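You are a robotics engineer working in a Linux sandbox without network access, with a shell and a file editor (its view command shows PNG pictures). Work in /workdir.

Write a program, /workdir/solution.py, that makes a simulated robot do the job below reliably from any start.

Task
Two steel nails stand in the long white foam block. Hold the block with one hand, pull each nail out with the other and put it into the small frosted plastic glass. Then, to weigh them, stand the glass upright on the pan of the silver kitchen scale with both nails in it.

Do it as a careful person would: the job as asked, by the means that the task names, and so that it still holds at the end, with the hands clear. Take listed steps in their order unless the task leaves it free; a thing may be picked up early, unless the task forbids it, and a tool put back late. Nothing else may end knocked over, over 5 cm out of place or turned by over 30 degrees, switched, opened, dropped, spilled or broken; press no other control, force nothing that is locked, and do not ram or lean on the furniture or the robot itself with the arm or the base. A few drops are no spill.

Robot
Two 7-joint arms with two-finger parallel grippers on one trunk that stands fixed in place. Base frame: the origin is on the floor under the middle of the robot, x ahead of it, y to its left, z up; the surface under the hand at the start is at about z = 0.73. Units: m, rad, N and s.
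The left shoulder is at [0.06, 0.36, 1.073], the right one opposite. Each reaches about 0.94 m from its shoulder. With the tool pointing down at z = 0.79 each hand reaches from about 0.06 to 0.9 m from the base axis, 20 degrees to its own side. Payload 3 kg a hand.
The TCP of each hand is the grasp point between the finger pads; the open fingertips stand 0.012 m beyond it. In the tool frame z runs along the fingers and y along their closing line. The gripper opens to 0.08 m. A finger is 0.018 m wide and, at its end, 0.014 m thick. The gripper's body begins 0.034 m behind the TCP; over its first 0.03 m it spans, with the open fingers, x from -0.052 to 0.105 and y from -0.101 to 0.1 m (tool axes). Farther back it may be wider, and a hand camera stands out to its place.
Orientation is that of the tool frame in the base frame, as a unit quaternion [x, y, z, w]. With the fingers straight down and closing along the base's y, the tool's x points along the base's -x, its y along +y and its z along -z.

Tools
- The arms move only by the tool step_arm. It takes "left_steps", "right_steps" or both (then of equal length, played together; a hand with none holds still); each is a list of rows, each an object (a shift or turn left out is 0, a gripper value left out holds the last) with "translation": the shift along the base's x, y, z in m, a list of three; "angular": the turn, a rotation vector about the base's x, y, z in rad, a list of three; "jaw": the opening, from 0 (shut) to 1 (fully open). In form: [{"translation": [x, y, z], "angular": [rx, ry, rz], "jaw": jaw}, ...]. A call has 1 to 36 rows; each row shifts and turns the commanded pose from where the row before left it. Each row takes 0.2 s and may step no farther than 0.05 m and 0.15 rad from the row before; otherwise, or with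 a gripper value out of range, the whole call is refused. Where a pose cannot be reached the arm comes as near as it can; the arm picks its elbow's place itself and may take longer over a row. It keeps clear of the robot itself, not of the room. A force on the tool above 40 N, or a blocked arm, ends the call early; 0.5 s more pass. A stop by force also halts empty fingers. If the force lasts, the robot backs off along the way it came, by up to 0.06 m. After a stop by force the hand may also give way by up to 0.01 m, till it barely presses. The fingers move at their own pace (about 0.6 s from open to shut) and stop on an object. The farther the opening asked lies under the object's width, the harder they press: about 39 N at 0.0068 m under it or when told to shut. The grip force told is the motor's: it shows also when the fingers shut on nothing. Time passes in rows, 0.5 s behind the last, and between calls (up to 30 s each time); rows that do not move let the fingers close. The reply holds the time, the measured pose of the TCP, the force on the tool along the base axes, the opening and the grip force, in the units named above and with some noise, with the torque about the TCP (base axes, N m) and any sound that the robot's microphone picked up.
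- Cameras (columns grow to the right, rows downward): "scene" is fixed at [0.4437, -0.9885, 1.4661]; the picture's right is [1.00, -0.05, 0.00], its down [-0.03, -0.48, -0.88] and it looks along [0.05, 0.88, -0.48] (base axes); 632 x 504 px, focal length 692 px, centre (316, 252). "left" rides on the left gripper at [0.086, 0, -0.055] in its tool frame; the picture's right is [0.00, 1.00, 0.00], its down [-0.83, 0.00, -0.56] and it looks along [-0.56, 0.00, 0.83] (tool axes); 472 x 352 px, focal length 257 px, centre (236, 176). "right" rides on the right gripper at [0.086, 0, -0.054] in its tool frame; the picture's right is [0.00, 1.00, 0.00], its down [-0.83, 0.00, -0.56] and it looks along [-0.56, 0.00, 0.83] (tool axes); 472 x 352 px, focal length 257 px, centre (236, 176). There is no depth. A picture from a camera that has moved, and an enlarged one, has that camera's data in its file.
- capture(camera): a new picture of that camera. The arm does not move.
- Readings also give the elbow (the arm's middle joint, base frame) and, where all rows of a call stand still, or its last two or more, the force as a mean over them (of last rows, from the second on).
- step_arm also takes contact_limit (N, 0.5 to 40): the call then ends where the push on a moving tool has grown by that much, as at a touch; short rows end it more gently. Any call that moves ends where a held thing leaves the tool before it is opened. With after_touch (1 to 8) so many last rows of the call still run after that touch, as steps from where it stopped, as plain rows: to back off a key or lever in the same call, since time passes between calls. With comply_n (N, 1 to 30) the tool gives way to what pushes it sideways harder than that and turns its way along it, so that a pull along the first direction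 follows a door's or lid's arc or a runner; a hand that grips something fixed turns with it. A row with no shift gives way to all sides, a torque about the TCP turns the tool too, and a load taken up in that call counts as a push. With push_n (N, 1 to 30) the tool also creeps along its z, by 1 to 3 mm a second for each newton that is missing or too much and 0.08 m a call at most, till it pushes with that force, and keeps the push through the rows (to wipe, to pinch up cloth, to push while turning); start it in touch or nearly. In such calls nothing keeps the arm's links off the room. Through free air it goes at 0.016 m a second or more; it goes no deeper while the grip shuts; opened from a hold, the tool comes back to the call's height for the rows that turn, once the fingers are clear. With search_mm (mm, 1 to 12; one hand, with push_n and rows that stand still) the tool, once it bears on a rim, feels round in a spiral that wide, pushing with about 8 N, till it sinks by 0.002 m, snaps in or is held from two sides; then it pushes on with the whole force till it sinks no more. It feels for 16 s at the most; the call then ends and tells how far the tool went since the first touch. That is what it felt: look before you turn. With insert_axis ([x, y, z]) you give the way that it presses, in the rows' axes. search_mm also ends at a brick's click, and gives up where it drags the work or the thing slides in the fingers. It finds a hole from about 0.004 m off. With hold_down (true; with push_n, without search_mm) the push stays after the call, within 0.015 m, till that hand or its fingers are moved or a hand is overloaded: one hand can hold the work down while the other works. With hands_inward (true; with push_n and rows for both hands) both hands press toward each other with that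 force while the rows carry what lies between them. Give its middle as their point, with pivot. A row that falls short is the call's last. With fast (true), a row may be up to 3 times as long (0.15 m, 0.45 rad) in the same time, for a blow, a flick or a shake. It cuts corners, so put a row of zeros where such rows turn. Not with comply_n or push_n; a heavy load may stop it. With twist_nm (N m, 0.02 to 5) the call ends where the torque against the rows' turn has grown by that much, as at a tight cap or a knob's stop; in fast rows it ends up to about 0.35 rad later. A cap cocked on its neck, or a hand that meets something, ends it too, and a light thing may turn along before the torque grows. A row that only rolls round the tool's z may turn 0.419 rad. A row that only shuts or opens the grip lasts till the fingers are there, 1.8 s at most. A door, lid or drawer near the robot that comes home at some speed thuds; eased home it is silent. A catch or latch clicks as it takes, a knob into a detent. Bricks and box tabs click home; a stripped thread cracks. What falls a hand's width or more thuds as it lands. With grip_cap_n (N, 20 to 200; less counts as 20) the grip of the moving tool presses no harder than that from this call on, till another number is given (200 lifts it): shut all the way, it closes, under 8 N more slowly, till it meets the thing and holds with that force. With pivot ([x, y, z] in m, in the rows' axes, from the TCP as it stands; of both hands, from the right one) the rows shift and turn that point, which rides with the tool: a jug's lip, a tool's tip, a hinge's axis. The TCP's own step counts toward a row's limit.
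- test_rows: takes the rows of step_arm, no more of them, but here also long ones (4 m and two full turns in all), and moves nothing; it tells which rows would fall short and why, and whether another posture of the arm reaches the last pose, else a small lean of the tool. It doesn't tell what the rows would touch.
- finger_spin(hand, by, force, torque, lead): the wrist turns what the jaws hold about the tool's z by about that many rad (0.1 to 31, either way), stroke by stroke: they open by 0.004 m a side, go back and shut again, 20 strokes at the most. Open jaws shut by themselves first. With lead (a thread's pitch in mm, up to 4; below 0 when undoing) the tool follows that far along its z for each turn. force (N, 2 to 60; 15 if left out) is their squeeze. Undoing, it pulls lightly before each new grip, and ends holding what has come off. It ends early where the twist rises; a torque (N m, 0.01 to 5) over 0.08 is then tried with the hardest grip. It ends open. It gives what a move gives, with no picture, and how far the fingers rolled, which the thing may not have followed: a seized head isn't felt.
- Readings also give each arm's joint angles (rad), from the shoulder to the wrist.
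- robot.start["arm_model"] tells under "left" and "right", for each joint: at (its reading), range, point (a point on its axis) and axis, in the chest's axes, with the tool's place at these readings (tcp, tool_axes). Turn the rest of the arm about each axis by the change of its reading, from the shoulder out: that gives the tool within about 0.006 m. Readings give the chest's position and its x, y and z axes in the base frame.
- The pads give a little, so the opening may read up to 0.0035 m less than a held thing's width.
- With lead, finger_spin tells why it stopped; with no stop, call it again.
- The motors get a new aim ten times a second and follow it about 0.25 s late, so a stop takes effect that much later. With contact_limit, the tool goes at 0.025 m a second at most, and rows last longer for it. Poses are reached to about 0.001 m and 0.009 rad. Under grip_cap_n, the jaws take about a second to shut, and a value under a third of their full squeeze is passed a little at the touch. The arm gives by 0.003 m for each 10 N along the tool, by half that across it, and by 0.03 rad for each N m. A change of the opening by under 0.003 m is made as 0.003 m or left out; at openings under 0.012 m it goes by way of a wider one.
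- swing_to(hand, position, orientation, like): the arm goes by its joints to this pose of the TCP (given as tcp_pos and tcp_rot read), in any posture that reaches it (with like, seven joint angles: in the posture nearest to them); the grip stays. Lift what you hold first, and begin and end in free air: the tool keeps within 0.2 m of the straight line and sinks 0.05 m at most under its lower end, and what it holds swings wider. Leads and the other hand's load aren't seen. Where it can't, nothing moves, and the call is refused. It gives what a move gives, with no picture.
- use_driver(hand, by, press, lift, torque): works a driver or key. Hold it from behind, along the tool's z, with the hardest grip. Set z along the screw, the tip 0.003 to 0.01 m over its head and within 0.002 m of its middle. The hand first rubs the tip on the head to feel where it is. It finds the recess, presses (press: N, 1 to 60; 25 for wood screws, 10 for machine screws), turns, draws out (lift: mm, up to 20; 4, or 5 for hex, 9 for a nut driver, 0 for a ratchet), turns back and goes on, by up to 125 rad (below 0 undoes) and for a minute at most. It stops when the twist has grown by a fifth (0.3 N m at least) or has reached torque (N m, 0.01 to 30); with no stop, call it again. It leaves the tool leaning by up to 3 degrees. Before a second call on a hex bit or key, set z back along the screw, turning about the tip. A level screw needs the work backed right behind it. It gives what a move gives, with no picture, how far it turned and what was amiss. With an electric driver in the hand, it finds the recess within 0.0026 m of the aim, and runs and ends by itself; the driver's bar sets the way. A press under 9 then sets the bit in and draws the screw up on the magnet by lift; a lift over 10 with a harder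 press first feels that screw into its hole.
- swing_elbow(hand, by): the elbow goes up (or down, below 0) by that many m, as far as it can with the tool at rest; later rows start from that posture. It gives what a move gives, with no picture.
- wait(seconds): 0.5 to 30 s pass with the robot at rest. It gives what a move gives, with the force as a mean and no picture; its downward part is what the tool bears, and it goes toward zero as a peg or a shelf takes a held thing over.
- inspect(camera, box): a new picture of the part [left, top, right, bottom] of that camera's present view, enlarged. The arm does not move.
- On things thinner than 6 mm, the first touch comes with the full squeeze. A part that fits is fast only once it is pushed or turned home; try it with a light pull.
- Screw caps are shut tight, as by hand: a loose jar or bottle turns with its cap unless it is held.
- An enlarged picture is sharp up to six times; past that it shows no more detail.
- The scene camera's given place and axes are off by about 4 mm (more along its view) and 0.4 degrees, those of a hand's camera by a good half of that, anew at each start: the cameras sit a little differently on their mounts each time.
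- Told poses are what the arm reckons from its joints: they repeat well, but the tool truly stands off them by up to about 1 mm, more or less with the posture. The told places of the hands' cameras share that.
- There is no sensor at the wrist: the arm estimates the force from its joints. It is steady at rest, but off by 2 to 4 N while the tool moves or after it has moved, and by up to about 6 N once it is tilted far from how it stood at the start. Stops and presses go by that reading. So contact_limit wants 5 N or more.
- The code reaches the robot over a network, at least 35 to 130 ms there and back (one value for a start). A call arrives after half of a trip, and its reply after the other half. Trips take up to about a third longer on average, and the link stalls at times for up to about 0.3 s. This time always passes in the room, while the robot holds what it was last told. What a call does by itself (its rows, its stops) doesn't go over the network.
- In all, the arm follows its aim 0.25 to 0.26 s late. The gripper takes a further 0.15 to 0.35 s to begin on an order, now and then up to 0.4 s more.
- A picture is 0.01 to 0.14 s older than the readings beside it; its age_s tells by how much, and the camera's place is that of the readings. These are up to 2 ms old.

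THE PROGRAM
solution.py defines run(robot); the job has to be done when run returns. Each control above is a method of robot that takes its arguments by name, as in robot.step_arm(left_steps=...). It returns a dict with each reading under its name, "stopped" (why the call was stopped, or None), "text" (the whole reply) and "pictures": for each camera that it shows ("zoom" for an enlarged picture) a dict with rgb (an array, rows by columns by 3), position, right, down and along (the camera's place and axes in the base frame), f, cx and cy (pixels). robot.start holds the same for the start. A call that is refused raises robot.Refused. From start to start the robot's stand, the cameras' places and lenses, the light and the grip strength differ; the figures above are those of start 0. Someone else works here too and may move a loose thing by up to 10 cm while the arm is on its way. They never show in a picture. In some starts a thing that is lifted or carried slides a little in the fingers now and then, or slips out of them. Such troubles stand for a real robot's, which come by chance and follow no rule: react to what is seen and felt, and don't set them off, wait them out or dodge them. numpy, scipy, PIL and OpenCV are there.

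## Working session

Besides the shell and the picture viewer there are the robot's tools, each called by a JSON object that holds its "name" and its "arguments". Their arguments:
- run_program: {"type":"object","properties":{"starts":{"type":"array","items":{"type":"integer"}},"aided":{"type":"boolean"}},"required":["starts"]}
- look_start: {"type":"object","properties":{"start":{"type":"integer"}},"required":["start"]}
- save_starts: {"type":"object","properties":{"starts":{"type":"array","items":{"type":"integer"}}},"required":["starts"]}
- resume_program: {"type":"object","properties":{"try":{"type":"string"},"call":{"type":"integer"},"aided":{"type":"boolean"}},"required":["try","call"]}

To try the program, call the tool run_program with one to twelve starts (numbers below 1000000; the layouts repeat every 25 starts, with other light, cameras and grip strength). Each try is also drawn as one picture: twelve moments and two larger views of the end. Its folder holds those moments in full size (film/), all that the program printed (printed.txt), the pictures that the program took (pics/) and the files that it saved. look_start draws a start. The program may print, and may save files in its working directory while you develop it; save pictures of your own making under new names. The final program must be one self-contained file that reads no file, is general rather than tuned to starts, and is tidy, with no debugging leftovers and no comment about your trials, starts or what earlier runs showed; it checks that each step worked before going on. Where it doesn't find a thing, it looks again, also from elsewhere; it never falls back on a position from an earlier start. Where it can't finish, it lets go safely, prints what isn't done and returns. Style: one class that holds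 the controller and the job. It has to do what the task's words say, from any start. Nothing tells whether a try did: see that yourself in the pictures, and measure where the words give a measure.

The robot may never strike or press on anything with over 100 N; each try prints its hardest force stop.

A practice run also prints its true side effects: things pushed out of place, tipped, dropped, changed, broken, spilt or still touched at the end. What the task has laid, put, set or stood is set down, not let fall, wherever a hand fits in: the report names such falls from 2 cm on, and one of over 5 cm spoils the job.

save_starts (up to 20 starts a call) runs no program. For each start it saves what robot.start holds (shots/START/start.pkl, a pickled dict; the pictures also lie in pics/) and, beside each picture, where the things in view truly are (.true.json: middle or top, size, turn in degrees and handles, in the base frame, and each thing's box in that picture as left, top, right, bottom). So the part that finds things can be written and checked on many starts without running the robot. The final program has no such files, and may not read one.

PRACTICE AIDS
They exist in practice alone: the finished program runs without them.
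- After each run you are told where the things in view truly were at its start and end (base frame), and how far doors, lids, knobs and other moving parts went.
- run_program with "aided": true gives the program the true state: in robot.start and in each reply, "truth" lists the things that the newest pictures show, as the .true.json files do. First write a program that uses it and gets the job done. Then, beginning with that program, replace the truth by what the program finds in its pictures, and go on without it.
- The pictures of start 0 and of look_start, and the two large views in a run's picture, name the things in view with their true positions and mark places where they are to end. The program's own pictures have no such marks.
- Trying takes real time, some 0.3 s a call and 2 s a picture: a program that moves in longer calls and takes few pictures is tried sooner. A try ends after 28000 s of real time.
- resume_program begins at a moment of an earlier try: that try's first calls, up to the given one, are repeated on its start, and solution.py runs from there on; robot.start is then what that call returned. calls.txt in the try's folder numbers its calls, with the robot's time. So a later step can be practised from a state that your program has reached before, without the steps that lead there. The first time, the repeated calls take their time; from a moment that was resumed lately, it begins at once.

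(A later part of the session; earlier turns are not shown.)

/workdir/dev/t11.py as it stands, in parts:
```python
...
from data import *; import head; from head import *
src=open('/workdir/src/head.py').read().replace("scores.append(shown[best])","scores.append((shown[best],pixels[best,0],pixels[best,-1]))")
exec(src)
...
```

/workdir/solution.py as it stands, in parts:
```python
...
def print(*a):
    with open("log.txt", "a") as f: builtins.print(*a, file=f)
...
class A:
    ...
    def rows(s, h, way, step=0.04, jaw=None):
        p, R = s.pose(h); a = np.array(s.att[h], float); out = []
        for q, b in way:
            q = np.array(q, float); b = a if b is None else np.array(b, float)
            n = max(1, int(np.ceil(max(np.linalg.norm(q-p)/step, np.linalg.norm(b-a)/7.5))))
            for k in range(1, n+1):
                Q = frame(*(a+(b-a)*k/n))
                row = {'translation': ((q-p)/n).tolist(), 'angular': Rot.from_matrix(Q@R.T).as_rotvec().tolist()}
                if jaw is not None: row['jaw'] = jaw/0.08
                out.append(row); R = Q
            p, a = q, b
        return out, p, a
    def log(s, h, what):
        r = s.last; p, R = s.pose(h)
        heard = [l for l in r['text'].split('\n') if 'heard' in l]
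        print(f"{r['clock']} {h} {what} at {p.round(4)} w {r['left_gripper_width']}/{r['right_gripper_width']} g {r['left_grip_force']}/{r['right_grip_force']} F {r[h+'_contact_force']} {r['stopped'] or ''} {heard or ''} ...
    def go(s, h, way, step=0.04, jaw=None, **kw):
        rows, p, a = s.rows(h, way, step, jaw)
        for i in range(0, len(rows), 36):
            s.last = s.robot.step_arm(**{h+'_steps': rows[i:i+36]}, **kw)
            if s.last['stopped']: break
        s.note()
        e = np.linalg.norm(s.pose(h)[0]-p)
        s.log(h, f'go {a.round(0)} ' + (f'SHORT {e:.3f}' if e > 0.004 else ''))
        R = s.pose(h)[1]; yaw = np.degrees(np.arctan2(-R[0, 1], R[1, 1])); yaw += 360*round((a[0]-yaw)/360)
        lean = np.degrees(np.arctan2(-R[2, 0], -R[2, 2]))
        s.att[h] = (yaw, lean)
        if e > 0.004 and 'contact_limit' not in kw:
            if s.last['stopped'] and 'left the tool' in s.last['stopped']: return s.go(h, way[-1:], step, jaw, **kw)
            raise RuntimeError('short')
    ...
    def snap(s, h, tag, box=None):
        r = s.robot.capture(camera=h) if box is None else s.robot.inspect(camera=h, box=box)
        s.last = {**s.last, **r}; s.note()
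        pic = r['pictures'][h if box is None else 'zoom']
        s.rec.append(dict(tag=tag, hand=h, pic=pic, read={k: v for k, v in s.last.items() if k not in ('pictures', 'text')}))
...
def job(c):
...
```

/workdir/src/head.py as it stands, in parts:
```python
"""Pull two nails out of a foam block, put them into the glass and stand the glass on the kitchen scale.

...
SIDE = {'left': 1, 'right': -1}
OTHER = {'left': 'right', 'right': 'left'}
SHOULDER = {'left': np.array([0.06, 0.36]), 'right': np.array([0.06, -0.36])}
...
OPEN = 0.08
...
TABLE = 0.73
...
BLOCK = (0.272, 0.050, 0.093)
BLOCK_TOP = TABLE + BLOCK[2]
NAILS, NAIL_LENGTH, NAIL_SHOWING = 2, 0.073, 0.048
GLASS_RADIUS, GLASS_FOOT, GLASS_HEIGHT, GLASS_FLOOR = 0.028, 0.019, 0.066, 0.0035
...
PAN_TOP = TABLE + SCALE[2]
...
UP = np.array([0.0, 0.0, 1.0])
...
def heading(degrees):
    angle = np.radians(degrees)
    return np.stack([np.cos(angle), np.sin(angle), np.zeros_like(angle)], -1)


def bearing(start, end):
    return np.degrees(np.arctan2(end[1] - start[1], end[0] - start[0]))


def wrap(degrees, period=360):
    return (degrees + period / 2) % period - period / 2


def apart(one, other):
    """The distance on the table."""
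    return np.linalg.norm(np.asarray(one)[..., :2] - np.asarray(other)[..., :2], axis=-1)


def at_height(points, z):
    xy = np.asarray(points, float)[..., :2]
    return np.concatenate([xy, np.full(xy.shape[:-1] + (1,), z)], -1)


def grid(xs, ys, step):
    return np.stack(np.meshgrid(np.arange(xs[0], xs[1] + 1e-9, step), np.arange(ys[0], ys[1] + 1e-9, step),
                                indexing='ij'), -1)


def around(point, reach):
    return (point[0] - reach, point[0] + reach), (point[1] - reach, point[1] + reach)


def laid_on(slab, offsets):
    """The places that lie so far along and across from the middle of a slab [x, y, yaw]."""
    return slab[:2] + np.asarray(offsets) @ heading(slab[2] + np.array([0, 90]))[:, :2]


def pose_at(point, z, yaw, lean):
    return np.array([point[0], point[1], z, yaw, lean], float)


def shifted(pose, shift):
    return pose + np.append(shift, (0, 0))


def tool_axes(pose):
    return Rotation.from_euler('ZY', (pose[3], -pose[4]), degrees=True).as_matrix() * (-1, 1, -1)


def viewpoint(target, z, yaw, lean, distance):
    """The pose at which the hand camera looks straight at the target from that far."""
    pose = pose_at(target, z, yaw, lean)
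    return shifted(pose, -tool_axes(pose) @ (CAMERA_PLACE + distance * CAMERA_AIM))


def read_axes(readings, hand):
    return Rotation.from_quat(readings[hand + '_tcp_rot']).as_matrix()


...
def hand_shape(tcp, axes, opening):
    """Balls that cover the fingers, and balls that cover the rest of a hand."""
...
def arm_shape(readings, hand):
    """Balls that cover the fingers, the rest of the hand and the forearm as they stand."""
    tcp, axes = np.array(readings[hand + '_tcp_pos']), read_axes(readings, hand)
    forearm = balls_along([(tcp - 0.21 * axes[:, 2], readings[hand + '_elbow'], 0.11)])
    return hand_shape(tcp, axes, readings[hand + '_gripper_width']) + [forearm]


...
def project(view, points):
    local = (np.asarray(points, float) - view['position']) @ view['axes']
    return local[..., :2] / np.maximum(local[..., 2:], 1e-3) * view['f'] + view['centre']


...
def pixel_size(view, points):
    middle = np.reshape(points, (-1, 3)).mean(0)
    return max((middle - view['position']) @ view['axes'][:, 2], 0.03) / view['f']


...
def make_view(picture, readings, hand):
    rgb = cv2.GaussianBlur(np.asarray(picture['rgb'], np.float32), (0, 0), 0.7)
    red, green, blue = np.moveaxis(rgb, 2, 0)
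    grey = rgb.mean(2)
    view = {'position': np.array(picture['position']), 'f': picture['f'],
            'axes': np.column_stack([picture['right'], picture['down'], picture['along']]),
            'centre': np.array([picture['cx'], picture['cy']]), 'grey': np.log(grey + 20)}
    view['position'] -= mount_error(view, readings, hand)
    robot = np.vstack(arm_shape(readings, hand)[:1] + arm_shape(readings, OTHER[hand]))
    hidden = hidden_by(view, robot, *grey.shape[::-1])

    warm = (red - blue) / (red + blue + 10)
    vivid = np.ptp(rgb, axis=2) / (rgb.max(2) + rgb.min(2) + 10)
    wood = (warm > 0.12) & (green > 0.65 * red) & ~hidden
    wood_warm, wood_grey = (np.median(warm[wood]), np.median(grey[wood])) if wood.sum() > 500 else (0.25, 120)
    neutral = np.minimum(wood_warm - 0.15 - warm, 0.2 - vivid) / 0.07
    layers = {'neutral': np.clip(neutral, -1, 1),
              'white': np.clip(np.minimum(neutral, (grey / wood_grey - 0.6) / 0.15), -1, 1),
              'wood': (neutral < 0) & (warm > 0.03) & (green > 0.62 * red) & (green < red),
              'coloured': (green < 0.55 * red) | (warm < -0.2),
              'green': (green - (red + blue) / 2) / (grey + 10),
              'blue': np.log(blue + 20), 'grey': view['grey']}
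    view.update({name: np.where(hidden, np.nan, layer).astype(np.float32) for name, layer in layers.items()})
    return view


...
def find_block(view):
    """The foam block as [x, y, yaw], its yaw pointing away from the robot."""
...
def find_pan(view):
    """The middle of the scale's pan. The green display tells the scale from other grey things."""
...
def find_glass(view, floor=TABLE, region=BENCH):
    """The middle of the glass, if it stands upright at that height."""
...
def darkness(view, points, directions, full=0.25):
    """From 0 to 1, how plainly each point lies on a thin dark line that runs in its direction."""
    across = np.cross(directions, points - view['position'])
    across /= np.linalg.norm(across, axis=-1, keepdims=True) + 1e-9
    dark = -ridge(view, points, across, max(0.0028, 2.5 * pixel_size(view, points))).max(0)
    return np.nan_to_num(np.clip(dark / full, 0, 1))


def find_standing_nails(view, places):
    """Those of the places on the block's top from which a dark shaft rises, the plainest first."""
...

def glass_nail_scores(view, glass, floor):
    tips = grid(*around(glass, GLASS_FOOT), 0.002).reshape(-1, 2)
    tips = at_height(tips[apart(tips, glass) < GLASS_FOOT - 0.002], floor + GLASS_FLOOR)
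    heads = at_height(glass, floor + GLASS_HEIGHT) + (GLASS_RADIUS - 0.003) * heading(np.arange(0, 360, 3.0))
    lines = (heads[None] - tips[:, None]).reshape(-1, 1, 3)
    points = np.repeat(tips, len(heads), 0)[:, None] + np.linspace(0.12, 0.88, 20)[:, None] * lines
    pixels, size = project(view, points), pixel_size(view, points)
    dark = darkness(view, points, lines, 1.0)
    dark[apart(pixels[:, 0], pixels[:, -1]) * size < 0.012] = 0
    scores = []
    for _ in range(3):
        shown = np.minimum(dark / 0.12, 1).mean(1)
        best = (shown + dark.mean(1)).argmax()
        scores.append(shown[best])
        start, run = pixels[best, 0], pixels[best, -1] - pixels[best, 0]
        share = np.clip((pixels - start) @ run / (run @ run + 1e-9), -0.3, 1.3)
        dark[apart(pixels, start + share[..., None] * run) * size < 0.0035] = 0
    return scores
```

View /workdir/view/m.png

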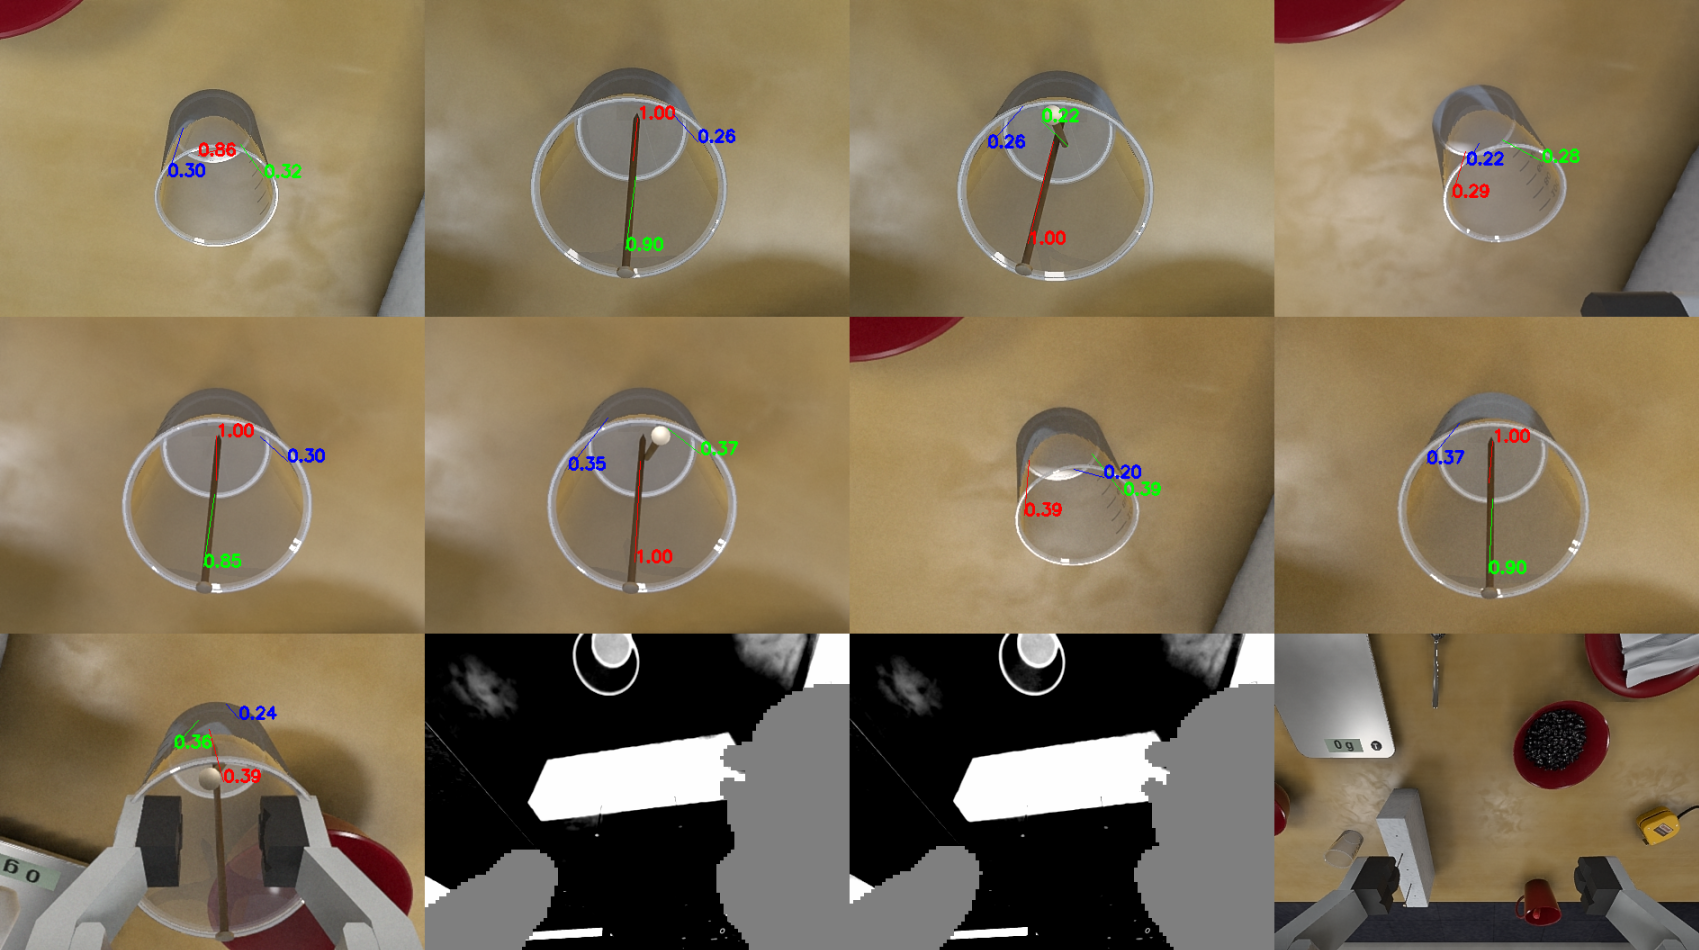

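```bash
cd /workdir; python3 - <<'EOF'
s=open('src/head.py').read()
s=s.replace("'coloured': (green < 0.55 * red) | (warm < -0.2),","'coloured': (green < 0.55 * red) | (warm < -0.2) | (grey < 0.4 * wood_grey),")
i=s.index("def glass_nail_scores")
s=s[:i]+'''def glass_nail_scores(view, glass, floor):
    tips = grid(*around(glass, GLASS_FOOT), 0.002).reshape(-1, 2)
    tips = at_height(tips[apart(tips, glass) < GLASS_FOOT - 0.002], floor + GLASS_FLOOR)
    heads = at_height(glass, floor + GLASS_HEIGHT) + (GLASS_RADIUS - 0.003) * heading(np.arange(0, 360, 3.0))
    lines = (heads[None] - tips[:, None]).reshape(-1, 1, 3)
    points = np.repeat(tips, len(heads), 0)[:, None] + np.linspace(0.12, 0.88, 20)[:, None] * lines
    seen_at = project(view, points) * pixel_size(view, points)
    length = apart(seen_at[:, 0], seen_at[:, -1])
    dark = darkness(view, points, lines, 0.12) * (length[:, None] > 0.012)
    scores = []
    for _ in range(3):
        shown = dark.mean(1)
        best = (shown + 5 * length * (shown > 0.6)).argmax()
        scores.append(shown[best])
        start, run = seen_at[best, 0], seen_at[best, -1] - seen_at[best, 0]
        share = np.clip((seen_at - start) @ run / (run @ run + 1e-9), 0, 1.3)
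        dark[apart(seen_at, start + share[..., None] * run) < 0.004] = 0
    return scores


def count_nails(view, glass, floor):
    return sum(score > 0.6 for score in glass_nail_scores(view, glass, floor)[:NAILS])
'''
open('src/head.py','w').write(s)
EOF
cat > src/job.py <<'EOF'


# ------------------------------------------------------------------------------------------------- poses

TRIES = 4
FREE_AIR, TURNING_AIR = 0.90, 0.95
NAIL_GRIP, NAIL_RELEASE = BLOCK_TOP + 0.036, GLASS_HEIGHT + 0.015
NAIL_HANG = NAIL_GRIP - (BLOCK_TOP + NAIL_SHOWING - NAIL_LENGTH)
GLASS_GRIP = 0.053
MOST_LEAN = 45


def parked(hand):
    return pose_at((0.5, 0.34 * SIDE[hand]), 1.03, 0, 0)


def survey_pose(hand, x, y, yaw, lean, distance):
    return viewpoint((x, y * SIDE[hand]), TABLE + 0.03, yaw * SIDE[hand], lean, distance)


def least_lean(hand, point):
    """How far the fingers have to lean outwards for the arm to reach the point."""
    leans = np.arange(0, 91, 5)
    reach = 0.704 + 0.207 * np.sin(np.radians(leans)) + 0.088 * np.cos(np.radians(leans))
    enough = leans[reach >= apart(point, SHOULDER[hand])]
    return enough[0] if len(enough) else 90


def reversed_yaw(hand, point, swing=0):
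    """The heading that puts the hand's camera on the far side, away from the other hand and the robot."""
    return bearing(SHOULDER[hand], point) - SIDE[hand] * (180 + swing)


def side_of(block, point):
    return 'left' if wrap(bearing(block, point) - block[2]) > 0 else 'right'


def beside(block, hand, distance):
    return laid_on(block, (0, SIDE[hand] * distance))


def block_moved(old, new):
    ends = [(-BLOCK[0] / 2, 0), (BLOCK[0] / 2, 0)]
    return apart(laid_on(old, ends), laid_on(new, ends)).max() > 0.008


def gap_between(balls, others):
    return (np.linalg.norm(balls[:, None, :3] - others[:, :3], axis=-1) - balls[:, 3:] - others[:, 3]).min()


def over_block(block, pose):
    """Whether the open hand, at this pose, would come down on the block."""
    body = np.vstack([at_height(grid((-0.052, 0.105), (-0.03, 0.03), 0.01), -0.034).reshape(-1, 3),
                      at_height(grid((-0.035, 0.035), (-0.1, 0.1), 0.01), -0.034).reshape(-1, 3)])
    points = pose[:3] + body @ tool_axes(pose).T
    offsets = (points[:, :2] - block[:2]) @ heading(block[2] + np.array([0, 90]))[:, :2].T
    return ((abs(offsets) < np.divide(BLOCK[:2], 2) + 0.008).all(1) & (points[:, 2] < BLOCK_TOP + 0.005)).any()


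class NailWeighing:
    """The controller and the job."""

    def __init__(self, robot):
        self.robot = robot
        self.readings = dict(robot.start)
        self.heard = ''
        self.puller, self.holder = 'right', 'left'
        self.block = self.glass = self.pan = None
        self.glass_floor = TABLE
        self.nails = []
        self.pulled = self.in_glass = 0
        self.holding = self.weighed = False

    # ---------------------------------------------------------------------------------------- controller

    def call(self, control, **arguments):
        reply = getattr(self.robot, control)(**arguments)
        self.readings.update(reply)
        self.heard += ' '.join(line for line in reply['text'].splitlines() if 'heard' in line)
        return reply

    def pose(self, hand):
        tcp, axes = self.readings[hand + '_tcp_pos'], read_axes(self.readings, hand)
        middle = bearing(SHOULDER[hand], tcp) - 45 * SIDE[hand]
        yaw, lean = np.degrees([np.arctan2(-axes[0, 1], axes[1, 1]), np.arctan2(-axes[2, 0], -axes[2, 2])])
        return pose_at(tcp, tcp[2], middle + wrap(yaw - middle), lean)

    def width(self, hand):
        return self.readings[hand + '_gripper_width']

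    def squeeze(self, hand):
        return self.readings[hand + '_grip_force']

    def rows(self, hand, way, step):
        here, axes = self.pose(hand), read_axes(self.readings, hand)
        rows = []
        for there in way:
            count = int(max(np.linalg.norm((there - here)[:3]) / step, np.linalg.norm((there - here)[3:]) / 7.5)) + 1
            for between in np.linspace(here, there, count + 1)[1:]:
                turn = Rotation.from_matrix(tool_axes(between) @ axes.T).as_rotvec()
                turn *= min(1, 0.145 / (np.linalg.norm(turn) + 1e-9))
                axes = Rotation.from_rotvec(turn).as_matrix() @ axes
                rows.append({'translation': ((there - here)[:3] / count).tolist(), 'angular': turn.tolist()})
            here = there
        return rows

    def reaches(self, hand, *way):
        rows = self.rows(hand, way, 0.045)
        if len(rows) > 36:
            return least_lean(hand, way[-1]) <= abs(way[-1][4])
        return 'every row is in reach' in self.robot.test_rows(**{hand + '_steps': rows})['text']

    def move(self, hand, goal, step=0.04, jaw=None, **limits):
        """Go straight to a pose and tell whether the hand got there."""
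        for _ in range(2 * TRIES):
            rows = self.rows(hand, [goal], step)
            if jaw is not None:
                rows[0]['jaw'] = jaw / OPEN
            stopped = self.call('step_arm', **{hand + '_steps': rows[:36]}, **limits)['stopped']
            if stopped and 'left the tool' not in stopped:
                return False
            if stopped and hand in stopped and not (self.holding and hand == self.holder):
                return False
            if not stopped and len(rows) <= 36:
                break
        miss = self.pose(hand) - goal
        return np.linalg.norm(miss[:3]) < 0.005 and abs(miss[3:]).max() < 4

    def move_to_height(self, hand, z, step=0.02, **options):
        here = self.pose(hand)
        return self.move(hand, pose_at(here, z, *here[3:]), step, **options)

    def travel(self, hand, goal, **options):
        """Go to a pose by way of the free air above the work."""
        here = self.pose(hand)
        level = TURNING_AIR if abs(goal[3] - here[3]) > 60 else FREE_AIR
        if here[2] < level - 0.005 and not self.move_to_height(hand, level):
            return False
        if goal[2] < level - 0.005 and not self.move(hand, pose_at(goal, level, *goal[3:]), **options):
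            return False
        return self.move(hand, goal, **options)

    def park(self, hand):
        here = self.pose(hand)
        if abs(here[3]) > 100:
            self.travel(hand, pose_at(parked(hand), parked(hand)[2], reversed_yaw(hand, parked(hand), -30), 0))
        elif not self.travel(hand, parked(hand)):
            raise RuntimeError(f'the {hand} hand could not get out of the way')

    def jaw(self, hand, opening):
        self.call('step_arm', **{hand + '_steps': [{'jaw': opening / OPEN}] * 4})

    def look(self, hand):
        return make_view(self.call('capture', camera=hand)['pictures'][hand], self.readings, hand)

    def magnify(self, hand, view, point, radius):
        """An enlarged view of what lies round a point of the present view."""
        size = np.array(view['grey'].shape[::-1])
        half = size * min(radius / pixel_size(view, point) / size[1], 0.5)
        middle = np.clip(project(view, point), half, size - half)
        box = np.append(middle - half, middle + half).astype(int).tolist()
        return make_view(self.call('inspect', camera=hand, box=box)['pictures']['zoom'], self.readings, hand)

    # ------------------------------------------------------------------------------------------- looking

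    def first_sight(self, find, stations):
        """Look from one (hand, pose) after the other till the thing is found."""
        for hand, pose in stations:
            there = abs((self.pose(hand) - pose) / (0.005, 0.005, 0.005, 3, 3)).max() < 1
            if there or self.reaches(hand, pose) and self.travel(hand, pose):
                found = find(self.look(hand))
                if found is not None:
                    return found
        return None

    def search_bench(self, name, find, hands, near_first=False):
        far = [(0.72, 0.12, -10, -5, 0.40), (0.72, 0.34, 0, -5, 0.42)]
        near = [(0.43, 0.02, -85, 15, 0.48), (0.48, 0.25, 0, -15, 0.42)]
        for spot in near + far if near_first else far + near:
            for hand in hands:
                found = self.first_sight(find, [(hand, survey_pose(hand, *spot))])
                if found is not None:
                    return found
                if len(hands) > 1:
                    self.park(hand)
        raise RuntimeError(f'the {name} was not found')

    def stations_over(self, hand, place):
        """Poses for a wider look at a place from above, with the hand turned as it is."""
        yaw, lean = self.pose(hand)[3], -max(least_lean(hand, place), 15)
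        return [(hand, viewpoint(np.add(place[:2], shift), TABLE, yaw, lean, 0.33))
                for shift in ((0, 0), (0.05, 0), (0, -0.07 * SIDE[self.holder]), (0.05, 0.05 * SIDE[self.holder]))]

    def glass_is_still_there(self, hand):
        """Look at the glass again and tell whether it stands where the hand was aiming."""
        aimed_at, pose = self.glass, self.pose(hand)

        def find(view):
            return find_glass(view, self.glass_floor, around(aimed_at, 0.16))

        glass = self.first_sight(find, [(hand, pose)] + self.stations_over(hand, aimed_at))
        if glass is None:
            raise RuntimeError('the glass was lost from sight')
        self.glass = glass
        return apart(glass, aimed_at) < 0.006 and abs(self.pose(hand) - pose)[:3].max() < 0.005

    def count_nails_in_glass(self, hand, expected):
        """Look straight down into the glass, and from two sides too if nails seem to be missing."""
        most = 0
        for across in (0, 0.03, -0.03):
            yaw = reversed_yaw(hand, self.glass)
            rim = at_height(self.glass, self.glass_floor + GLASS_HEIGHT)
            pose = viewpoint(rim + across * heading(yaw + 90), rim[2], yaw, -34, 0.2)
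            if self.travel(hand, pose, jaw=OPEN):
                self.glass_is_still_there(hand)
                view = self.magnify(hand, self.look(hand), at_height(self.glass, rim[2]), 0.05)
                glass = find_glass(view, self.glass_floor, around(self.glass, 0.045))
                most = max(most, count_nails(view, self.glass if glass is None else glass, self.glass_floor))
            if most >= expected:
                break
        return most

    def watch_stations(self):
        side = SIDE[self.puller]
        return [(self.puller, viewpoint(self.block, BLOCK_TOP - 0.013, self.block[2] - side * turn, 10, distance))
                for turn, distance in ((80, 0.30), (60, 0.34), (100, 0.36), (70, 0.42))]

    def watch_block(self):
        """Find the block and its nails from the side, with the puller's camera."""
        def find_nails(view):
            if not self.holding:
                block = find_block(view)
                if block is None:
                    return None
                self.block = block
            nails = find_standing_nails(view, laid_on(self.block, grid((-0.13, 0.13), (-0.02, 0.02), 0.001)))
            sightings.append(nails[:NAILS - self.pulled])
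            return nails if len(nails) >= NAILS - self.pulled else None

        sightings = []
        self.first_sight(find_nails, self.watch_stations())
        if not sightings and not self.holding:
            self.park(self.puller)
            self.block = self.search_bench('foam block', find_block, (self.puller, self.holder))
            self.park(self.holder)
            self.first_sight(find_nails, self.watch_stations())
        self.nails = sorted(max(sightings[::-1], key=len, default=[]), key=lambda nail: nail @ heading(self.block[2])[:2])

    # ---------------------------------------------------------------------------------- holding the block

    def share_work(self):
        """The hand on the glass's side pulls, unless the nails are out of its reach."""
        puller = side_of(self.block, self.glass)
        lean = {hand: max(least_lean(hand, place) for place in self.nails or [self.block]) for hand in SIDE}
        if lean[puller] > MOST_LEAN and lean[OTHER[puller]] < lean[puller]:
            puller = OTHER[puller]
        if puller != self.puller:
            self.park(self.puller)
            self.puller, self.holder = puller, OTHER[puller]
            self.watch_block()

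    def hold_block(self):
        """Take the near end of the block while the other hand's camera watches that it stays put."""
        for _ in range(TRIES):
            self.watch_block()
            if not self.nails:
                return
            self.share_work()
            hand, block = self.holder, self.block
            along = heading(block[2])
            grip = pose_at(laid_on(block, (0.012 - BLOCK[0] / 2, 0)), BLOCK_TOP - 0.022, block[2], 38)
            if (self.travel(hand, shifted(grip, 0.13 * UP - 0.07 * along), jaw=OPEN)
                    and self.move(hand, shifted(grip, 0.04 * UP - 0.035 * along)) and self.block_is_still_there()
                    and self.move(hand, grip, 0.01, contact_limit=8) and self.block_is_still_there()):
                for opening in np.array([0.006, 0.0007, -0.0024, -0.0055]) + BLOCK[1]:
                    self.jaw(hand, opening)
                self.holding = self.squeeze(hand) > 0.6
                if self.holding:
                    return
            self.release_block()
        raise RuntimeError('the foam block could not be taken hold of')

    def block_is_still_there(self):
        block = find_block(self.look(self.puller))
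        return block is not None and not block_moved(self.block, block)

    def release_block(self):
        hand = self.holder
        self.jaw(hand, OPEN)
        self.holding = False
        here = self.pose(hand)
        if here[2] < FREE_AIR:
            self.move(hand, shifted(here, 0.06 * UP - 0.05 * heading(here[3])))
        self.park(hand)

    # ------------------------------------------------------------------------------------------- the nails

    def pose_over_nail(self, nail):
        hand = self.puller
        lowest = min(max(least_lean(hand, nail), least_lean(hand, self.glass) - 10), MOST_LEAN)
        for lean in range(lowest, MOST_LEAN + 6, 5):
            for swing in (0, 15, -15):
                over = pose_at(nail, FREE_AIR + 0.005, reversed_yaw(hand, nail, swing), -lean)
                if self.reaches(hand, over, pose_at(nail, NAIL_GRIP, *over[3:])):
                    return over
        raise RuntimeError('a nail is out of reach')

    def has_nail(self):
        return 0.001 < self.width(self.puller) < 0.007 and self.squeeze(self.puller) > 5

    def pull_nail(self):
        """Pull the nearest nail straight up. Gives the lean at which it hangs plumb in the fingers."""
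        hand, nail = self.puller, self.nails.pop(0)
        if abs(self.pose(hand)[3] - reversed_yaw(hand, nail)) > 45:
            self.travel(hand, pose_at(beside(self.block, hand, 0.15), TURNING_AIR, reversed_yaw(hand, nail), 0))
        over = self.pose_over_nail(nail)
        seen = self.travel(hand, over, jaw=0.036) and find_standing_nails(self.look(hand), grid(*around(nail, 0.014), 0.0005))
        if seen and self.move(hand, pose_at(seen[0], NAIL_GRIP, *over[3:]), 0.015, contact_limit=10):
            self.jaw(hand, 0)
            if self.has_nail():
                self.loosen_nail()
                self.move_to_height(hand, FREE_AIR, 0.01)
                if self.has_nail():
                    self.pulled += 1
                    return over[4]
        self.jaw(hand, 0.036)
        self.move_to_height(hand, FREE_AIR)
        self.nails = []
        return None

    def loosen_nail(self):
        """Pull slowly till the nail pops free. If the block comes along instead, hold that tighter."""
        for _ in range(2):
            self.heard = ''
            self.move_to_height(self.puller, NAIL_GRIP + 0.008, 0.002)
            if 'pop' in self.heard or not self.has_nail():
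                return
            self.move_to_height(self.puller, NAIL_GRIP + 0.001, 0.004)
            self.jaw(self.holder, max(self.width(self.holder) - 0.0031, 0.75 * BLOCK[1]))

    def pose_over_glass(self, plumb, z):
        """The first nail leans to the far side and the second to the near side, so that both can be seen."""
        hand = self.puller
        lean = min(plumb + (7 if self.in_glass else -7), -least_lean(hand, self.glass))
        yaw = reversed_yaw(hand, self.glass)
        tip = NAIL_HANG * np.sin(np.radians(lean - plumb)) * heading(yaw)[:2]
        return pose_at(self.glass - tip / 3, z, yaw, lean)

    def holder_is_in_the_way(self, pose):
        fingers, body = hand_shape(pose[:3], tool_axes(pose), 0)
        return (side_of(self.block, pose) == self.holder
                or gap_between(body, np.vstack(arm_shape(self.readings, self.holder))) < 0)

    def put_nail_in_glass(self, plumb):
        """Lower the nail till the fingertips are just over the rim, and let it stand."""
        hand = self.puller
        for _ in range(TRIES):
            release = self.glass_floor + NAIL_RELEASE
            if self.holding and self.holder_is_in_the_way(self.pose_over_glass(plumb, release)):
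                self.release_block()
            if (self.travel(hand, self.pose_over_glass(plumb, FREE_AIR)) and self.glass_is_still_there(hand)
                    and self.move(hand, self.pose_over_glass(plumb, release + 0.024), 0.02)
                    and self.glass_is_still_there(hand)
                    and self.move(hand, self.pose_over_glass(plumb, release), 0.012) and self.has_nail()):
                self.jaw(hand, 0.0125)
                self.move_to_height(hand, FREE_AIR)
                return True
            if not self.has_nail():
                return False
        raise RuntimeError('a nail could not be brought into the glass')

    def fill_glass(self):
        for _ in range(NAILS + TRIES):
            if self.holding and not self.nails:
                self.watch_block()
            elif not self.holding:
                self.hold_block()
            if not self.nails:
                raise RuntimeError('a nail was not found')
            plumb = self.pull_nail()
            if plumb is not None:
                self.put_nail_in_glass(plumb)
                self.in_glass = self.count_nails_in_glass(self.puller, self.in_glass + 1)
            if self.pulled == NAILS:
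                break
        if self.holding:
            self.release_block()

    # -------------------------------------------------------------------------------------------- weighing

    def has_glass(self):
        return self.width(self.puller) > 1.5 * GLASS_FOOT and self.squeeze(self.puller) > 2

    def pose_at_glass(self):
        hand = self.puller
        for swing in (-25, 0, -50, -75, -100, -125, 20):
            grip = pose_at(self.glass, self.glass_floor + GLASS_GRIP, reversed_yaw(hand, self.glass, swing),
                           -least_lean(hand, self.glass))
            if not over_block(self.block, grip) and self.reaches(hand, pose_at(grip, FREE_AIR, *grip[3:]), grip):
                return grip
        raise RuntimeError('there is no room for the hand at the glass')

    def take_glass(self):
        hand = self.puller
        for _ in range(TRIES):
            _, _, z, yaw, lean = self.pose_at_glass()
            if (self.travel(hand, pose_at(self.glass, FREE_AIR, yaw, lean), jaw=OPEN) and self.glass_is_still_there(hand)
                    and self.move(hand, pose_at(self.glass, z + 0.047, yaw, lean)) and self.glass_is_still_there(hand)
                    and self.move(hand, pose_at(self.glass, z, yaw, lean), 0.012, contact_limit=8)):
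                self.jaw(hand, 2 * GLASS_RADIUS + 0.004)
                self.jaw(hand, 2 * GLASS_RADIUS - 0.003)
                if self.has_glass():
                    return
                self.jaw(hand, OPEN)
        raise RuntimeError('the glass could not be taken hold of')

    def pan_is_still_there(self):
        aimed_at, pan = self.pan, find_pan(self.look(self.holder))
        self.pan = self.search_bench('scale', find_pan, [self.holder], near_first=True) if pan is None else pan
        return apart(self.pan, aimed_at) < 0.012

    def set_down(self, hand, z):
        """Lower the hand till what it holds stands, which is expected at that height of the hand."""
        for _ in range(2):
            self.move_to_height(hand, z - 0.003, 0.003, contact_limit=5)
            if self.pose(hand)[2] < z + 0.003:
                break

    def carry_glass(self):
        hand = self.puller
        self.pan_is_still_there()
        z = PAN_TOP + GLASS_GRIP + 0.012
        if not self.move_to_height(hand, z, 0.01):
            return
        for _ in range(TRIES):
            here = self.pose(hand)
            if not self.move(hand, pose_at(self.pan, z, *here[3:]), 0.02) or not self.has_glass():
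                return
            if self.pan_is_still_there():
                self.set_down(hand, PAN_TOP + GLASS_GRIP)
                self.glass, self.glass_floor = self.pose(hand)[:2], PAN_TOP
                return

    def weigh(self):
        hand = self.puller
        self.pan = self.search_bench('scale', find_pan, [self.holder], near_first=True)
        for _ in range(TRIES):
            self.take_glass()
            self.carry_glass()
            self.jaw(hand, OPEN)
            self.move_to_height(hand, FREE_AIR + 0.02)
            self.glass_is_still_there(hand)
            self.pan_is_still_there()
            if self.glass_floor == PAN_TOP and apart(self.glass, self.pan) < 0.035:
                self.in_glass = self.count_nails_in_glass(hand, NAILS)
                self.weighed = True
                return

    # --------------------------------------------------------------------------------------------- the job

    def work(self):
        try:
            self.park(self.holder)
            self.block = self.search_bench('foam block', find_block, (self.puller, self.holder))
            self.glass = self.search_bench('glass', find_glass, (self.puller, self.holder))
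            self.park(self.holder)
            self.fill_glass()
            self.weigh()
        except (RuntimeError, self.robot.Refused) as trouble:
            print(f'Stopped: {trouble}.')
        self.report()

    def report(self):
        if self.in_glass < NAILS:
            print(f'Not done: {self.in_glass} of {NAILS} nails were seen in the glass.')
        if not self.weighed:
            print('Not done: the glass does not stand on the scale.')
        if self.in_glass == NAILS and self.weighed:
            print('Done: the glass stands on the scale with both nails in it.')


def run(robot):
    NailWeighing(robot).work()
EOF
cat > src/tail.py <<'EOF'


# ==== development logging (not part of the final program) ====
import pickle as _pickle, sys as _sys, traceback as _tb, time as _time
np.set_printoptions(precision=4, suppress=True, linewidth=200)
_rec = []
def _log(*a):
    with open('log.txt', 'a') as f: print(*a, file=f)
def _stack():
    names = [f.name for f in _tb.extract_stack() if f.name in NailWeighing.__dict__ and f.name not in ('work', 'call')]
    return '>'.join(names[-3:])
_call = NailWeighing.call
_known = {}
def _logged(self, control, **a):
    r = _call(self, control, **a); s = self.readings
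    for t in r.get('truth', []):
        o = _known.get(t['name'])
        if o and 'centre' in t and t['name'] in ('polystyrene foam block', 'kitchen scale') and apart(o['centre'], t['centre']) > 0.008: _log('   TRUE MOVE', t['name'], o['centre'], t['centre'], t.get('yaw'))
        _known[t['name']] = t
    if control in ('capture', 'inspect'):
        h = a['camera']
        _rec.append(dict(tag=_stack(), hand=h, pic=r['pictures'][h if control == 'capture' else 'zoom'], read={k: v for k, v in s.items() if k not in ('pictures', 'text')}))
        _log(f'      pic {len(_rec)-1} {h} {_stack()}')
    else:
        h = a.get('hand') or ('left' if 'left_steps' in a else 'right')
        heard = [l for l in r['text'].split('\n') if 'heard' in l]
        p = self.pose(h)
        _log(f"{s['clock']} {h[0]} {_stack()} {p[:3].round(3)} {p[3]:.0f}/{p[4]:.0f} w {s['left_gripper_width']}/{s['right_gripper_width']} g {s['left_grip_force']}/{s['right_grip_force']} F {s[h+'_contact_force']} {(r.get('stopped') or '')[:75]} {heard or ''}")
    return r
NailWeighing.call = _logged
def _wrap(name):
    f = globals()[name]
    def g(*a, **k):
        r = f(*a, **k); _log('        ', name, np.round(r, 4).tolist() if r is not None else None); return r
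    globals()[name] = g
for _n in ('find_block', 'find_pan', 'find_glass', 'find_standing_nails', 'glass_nail_scores', 'gap_between', 'find_lying_nail', 'find_lying_glass'):
    if _n in globals(): _wrap(_n)
def _wrapm(name):
    f = getattr(NailWeighing, name)
    def g(self, *a, **k):
        r = f(self, *a, **k)
        if not r: _log('   FALSE', name, *[np.round(x, 3) if isinstance(x, np.ndarray) else x for x in a])
        return r
    setattr(NailWeighing, name, g)
for _n in ('move', 'reaches', 'glass_is_still_there', 'block_is_still_there', 'pan_is_still_there'):
    if hasattr(NailWeighing, _n): _wrapm(_n)
_run = run
def run(robot):
    try: _run(robot)
    except Exception: _log(_tb.format_exc()); print(_tb.format_exc()[-300:])
    _pickle.dump(_rec, open('rec.pkl', 'wb'))
EOF
cat > build.sh <<'EOF'
cd /workdir
if [ "$1" = final ]; then cat src/head.py src/job.py > solution.py; else cat src/head.py src/job.py src/tail.py $1 > solution.py; fi
python3 -c "import ast;ast.parse(open('solution.py').read())" && python3 -m pyflakes solution.py 2>/dev/null; wc -l solution.py
EOF
sh build.sh
```

```text
887 solution.py
```

{"name": "run_program", "arguments": {"starts": [13]}}

```text
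start 13: the program ran to its end; ended at 107 s after 100 calls; force stops 0; side effects: none; picture: runs/016_start13/film.png
truly, at the start (base frame, m): polystyrene foam block middle [0.75, 0.05, 0.776], turned -180.0 degrees; frosted plastic glass middle [0.75, -0.1, 0.763], turned 90.0 degrees; kitchen scale pan top [0.412, -0.03, 0.748], turned 90.0 degrees; steel nail middle [0.701, 0.053, 0.835], turned -180.0 degrees; plastic bowl middle [0.62, -0.23, 0.761], turned 90.0 degrees; steel nail middle [0.795, 0.052, 0.835], turned -180.0 degrees; wooden cube middle [0.52, -0.362, 0.75], turned 98.0 degrees; plastic bowl middle [0.506, 0.324, 0.761], turned 90.0 degrees; wooden cube middle [0.705, -0.375, 0.75], turned 60.0 degrees; wooden cube middle [0.645, -0.445, 0.75], turned 102.0 degrees; funnel middle [0.35, -0.25, 0.792], turned 110.0 degrees; kitchen scale tare button middle [0.516, 0.025, 0.749], slid to -0.0 (shut 0.0, open 0.002); plastic spoon middle [0.932, 0.346, 0.785], turned 31.0 degrees; wooden cube middle [0.615, -0.505, 0.75], turned 117.0 degrees; kitchen scale middle [0.43, -0.03, 0.739], turned 90.0 degrees; large plastic mug middle [0.949, 0.34, 0.773], turned -60.0 degrees
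truly, at the end (base frame, m): polystyrene foam block middle [0.751, 0.047, 0.776], turned 180.0 degrees; frosted plastic glass middle [0.411, -0.021, 0.781], turned 90.0 degrees; kitchen scale pan top [0.412, -0.03, 0.748], turned 90.0 degrees; steel nail middle [0.396, -0.022, 0.787], turned 168.0 degrees; steel nail middle [0.424, -0.018, 0.786], turned 178.0 degrees; kitchen scale middle [0.43, -0.03, 0.739], turned 90.0 degrees; kitchen scale tare button middle [0.516, 0.025, 0.749], slid to -0.0 (shut 0.0, open 0.002); funnel middle [0.35, -0.25, 0.792], turned 110.0 degrees; teaspoon middle [0.39, 0.14, 0.737], turned 170.0 degrees; plastic bowl middle [0.506, 0.324, 0.761], turned 90.0 degrees; crumpled tissue middle [0.357, 0.445, 0.747], its own corners [[0.381, 0.5, 0.752], [0.391, 0.506, 0.759], [0.292, 0.475, 0.739], [0.296, 0.476, 0.734]], 28% lying open; plastic bowl middle [0.62, -0.23, 0.761], turned 90.0 degrees; deep plastic plate middle [0.338, 0.435, 0.746], turned 90.0 degrees; wooden cube middle [0.52, -0.362, 0.75], turned 98.0 degrees; sorting tray middle [0.37, -0.46, 0.745], turned 93.0 degrees
truly, parts that move: kitchen scale tare button slides from 0 (shut) to 2 (open) mm: -0 at the start, -0 to -0 on the way, -0 at the end
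Done: the glass stands on the scale with both nails in it.
```

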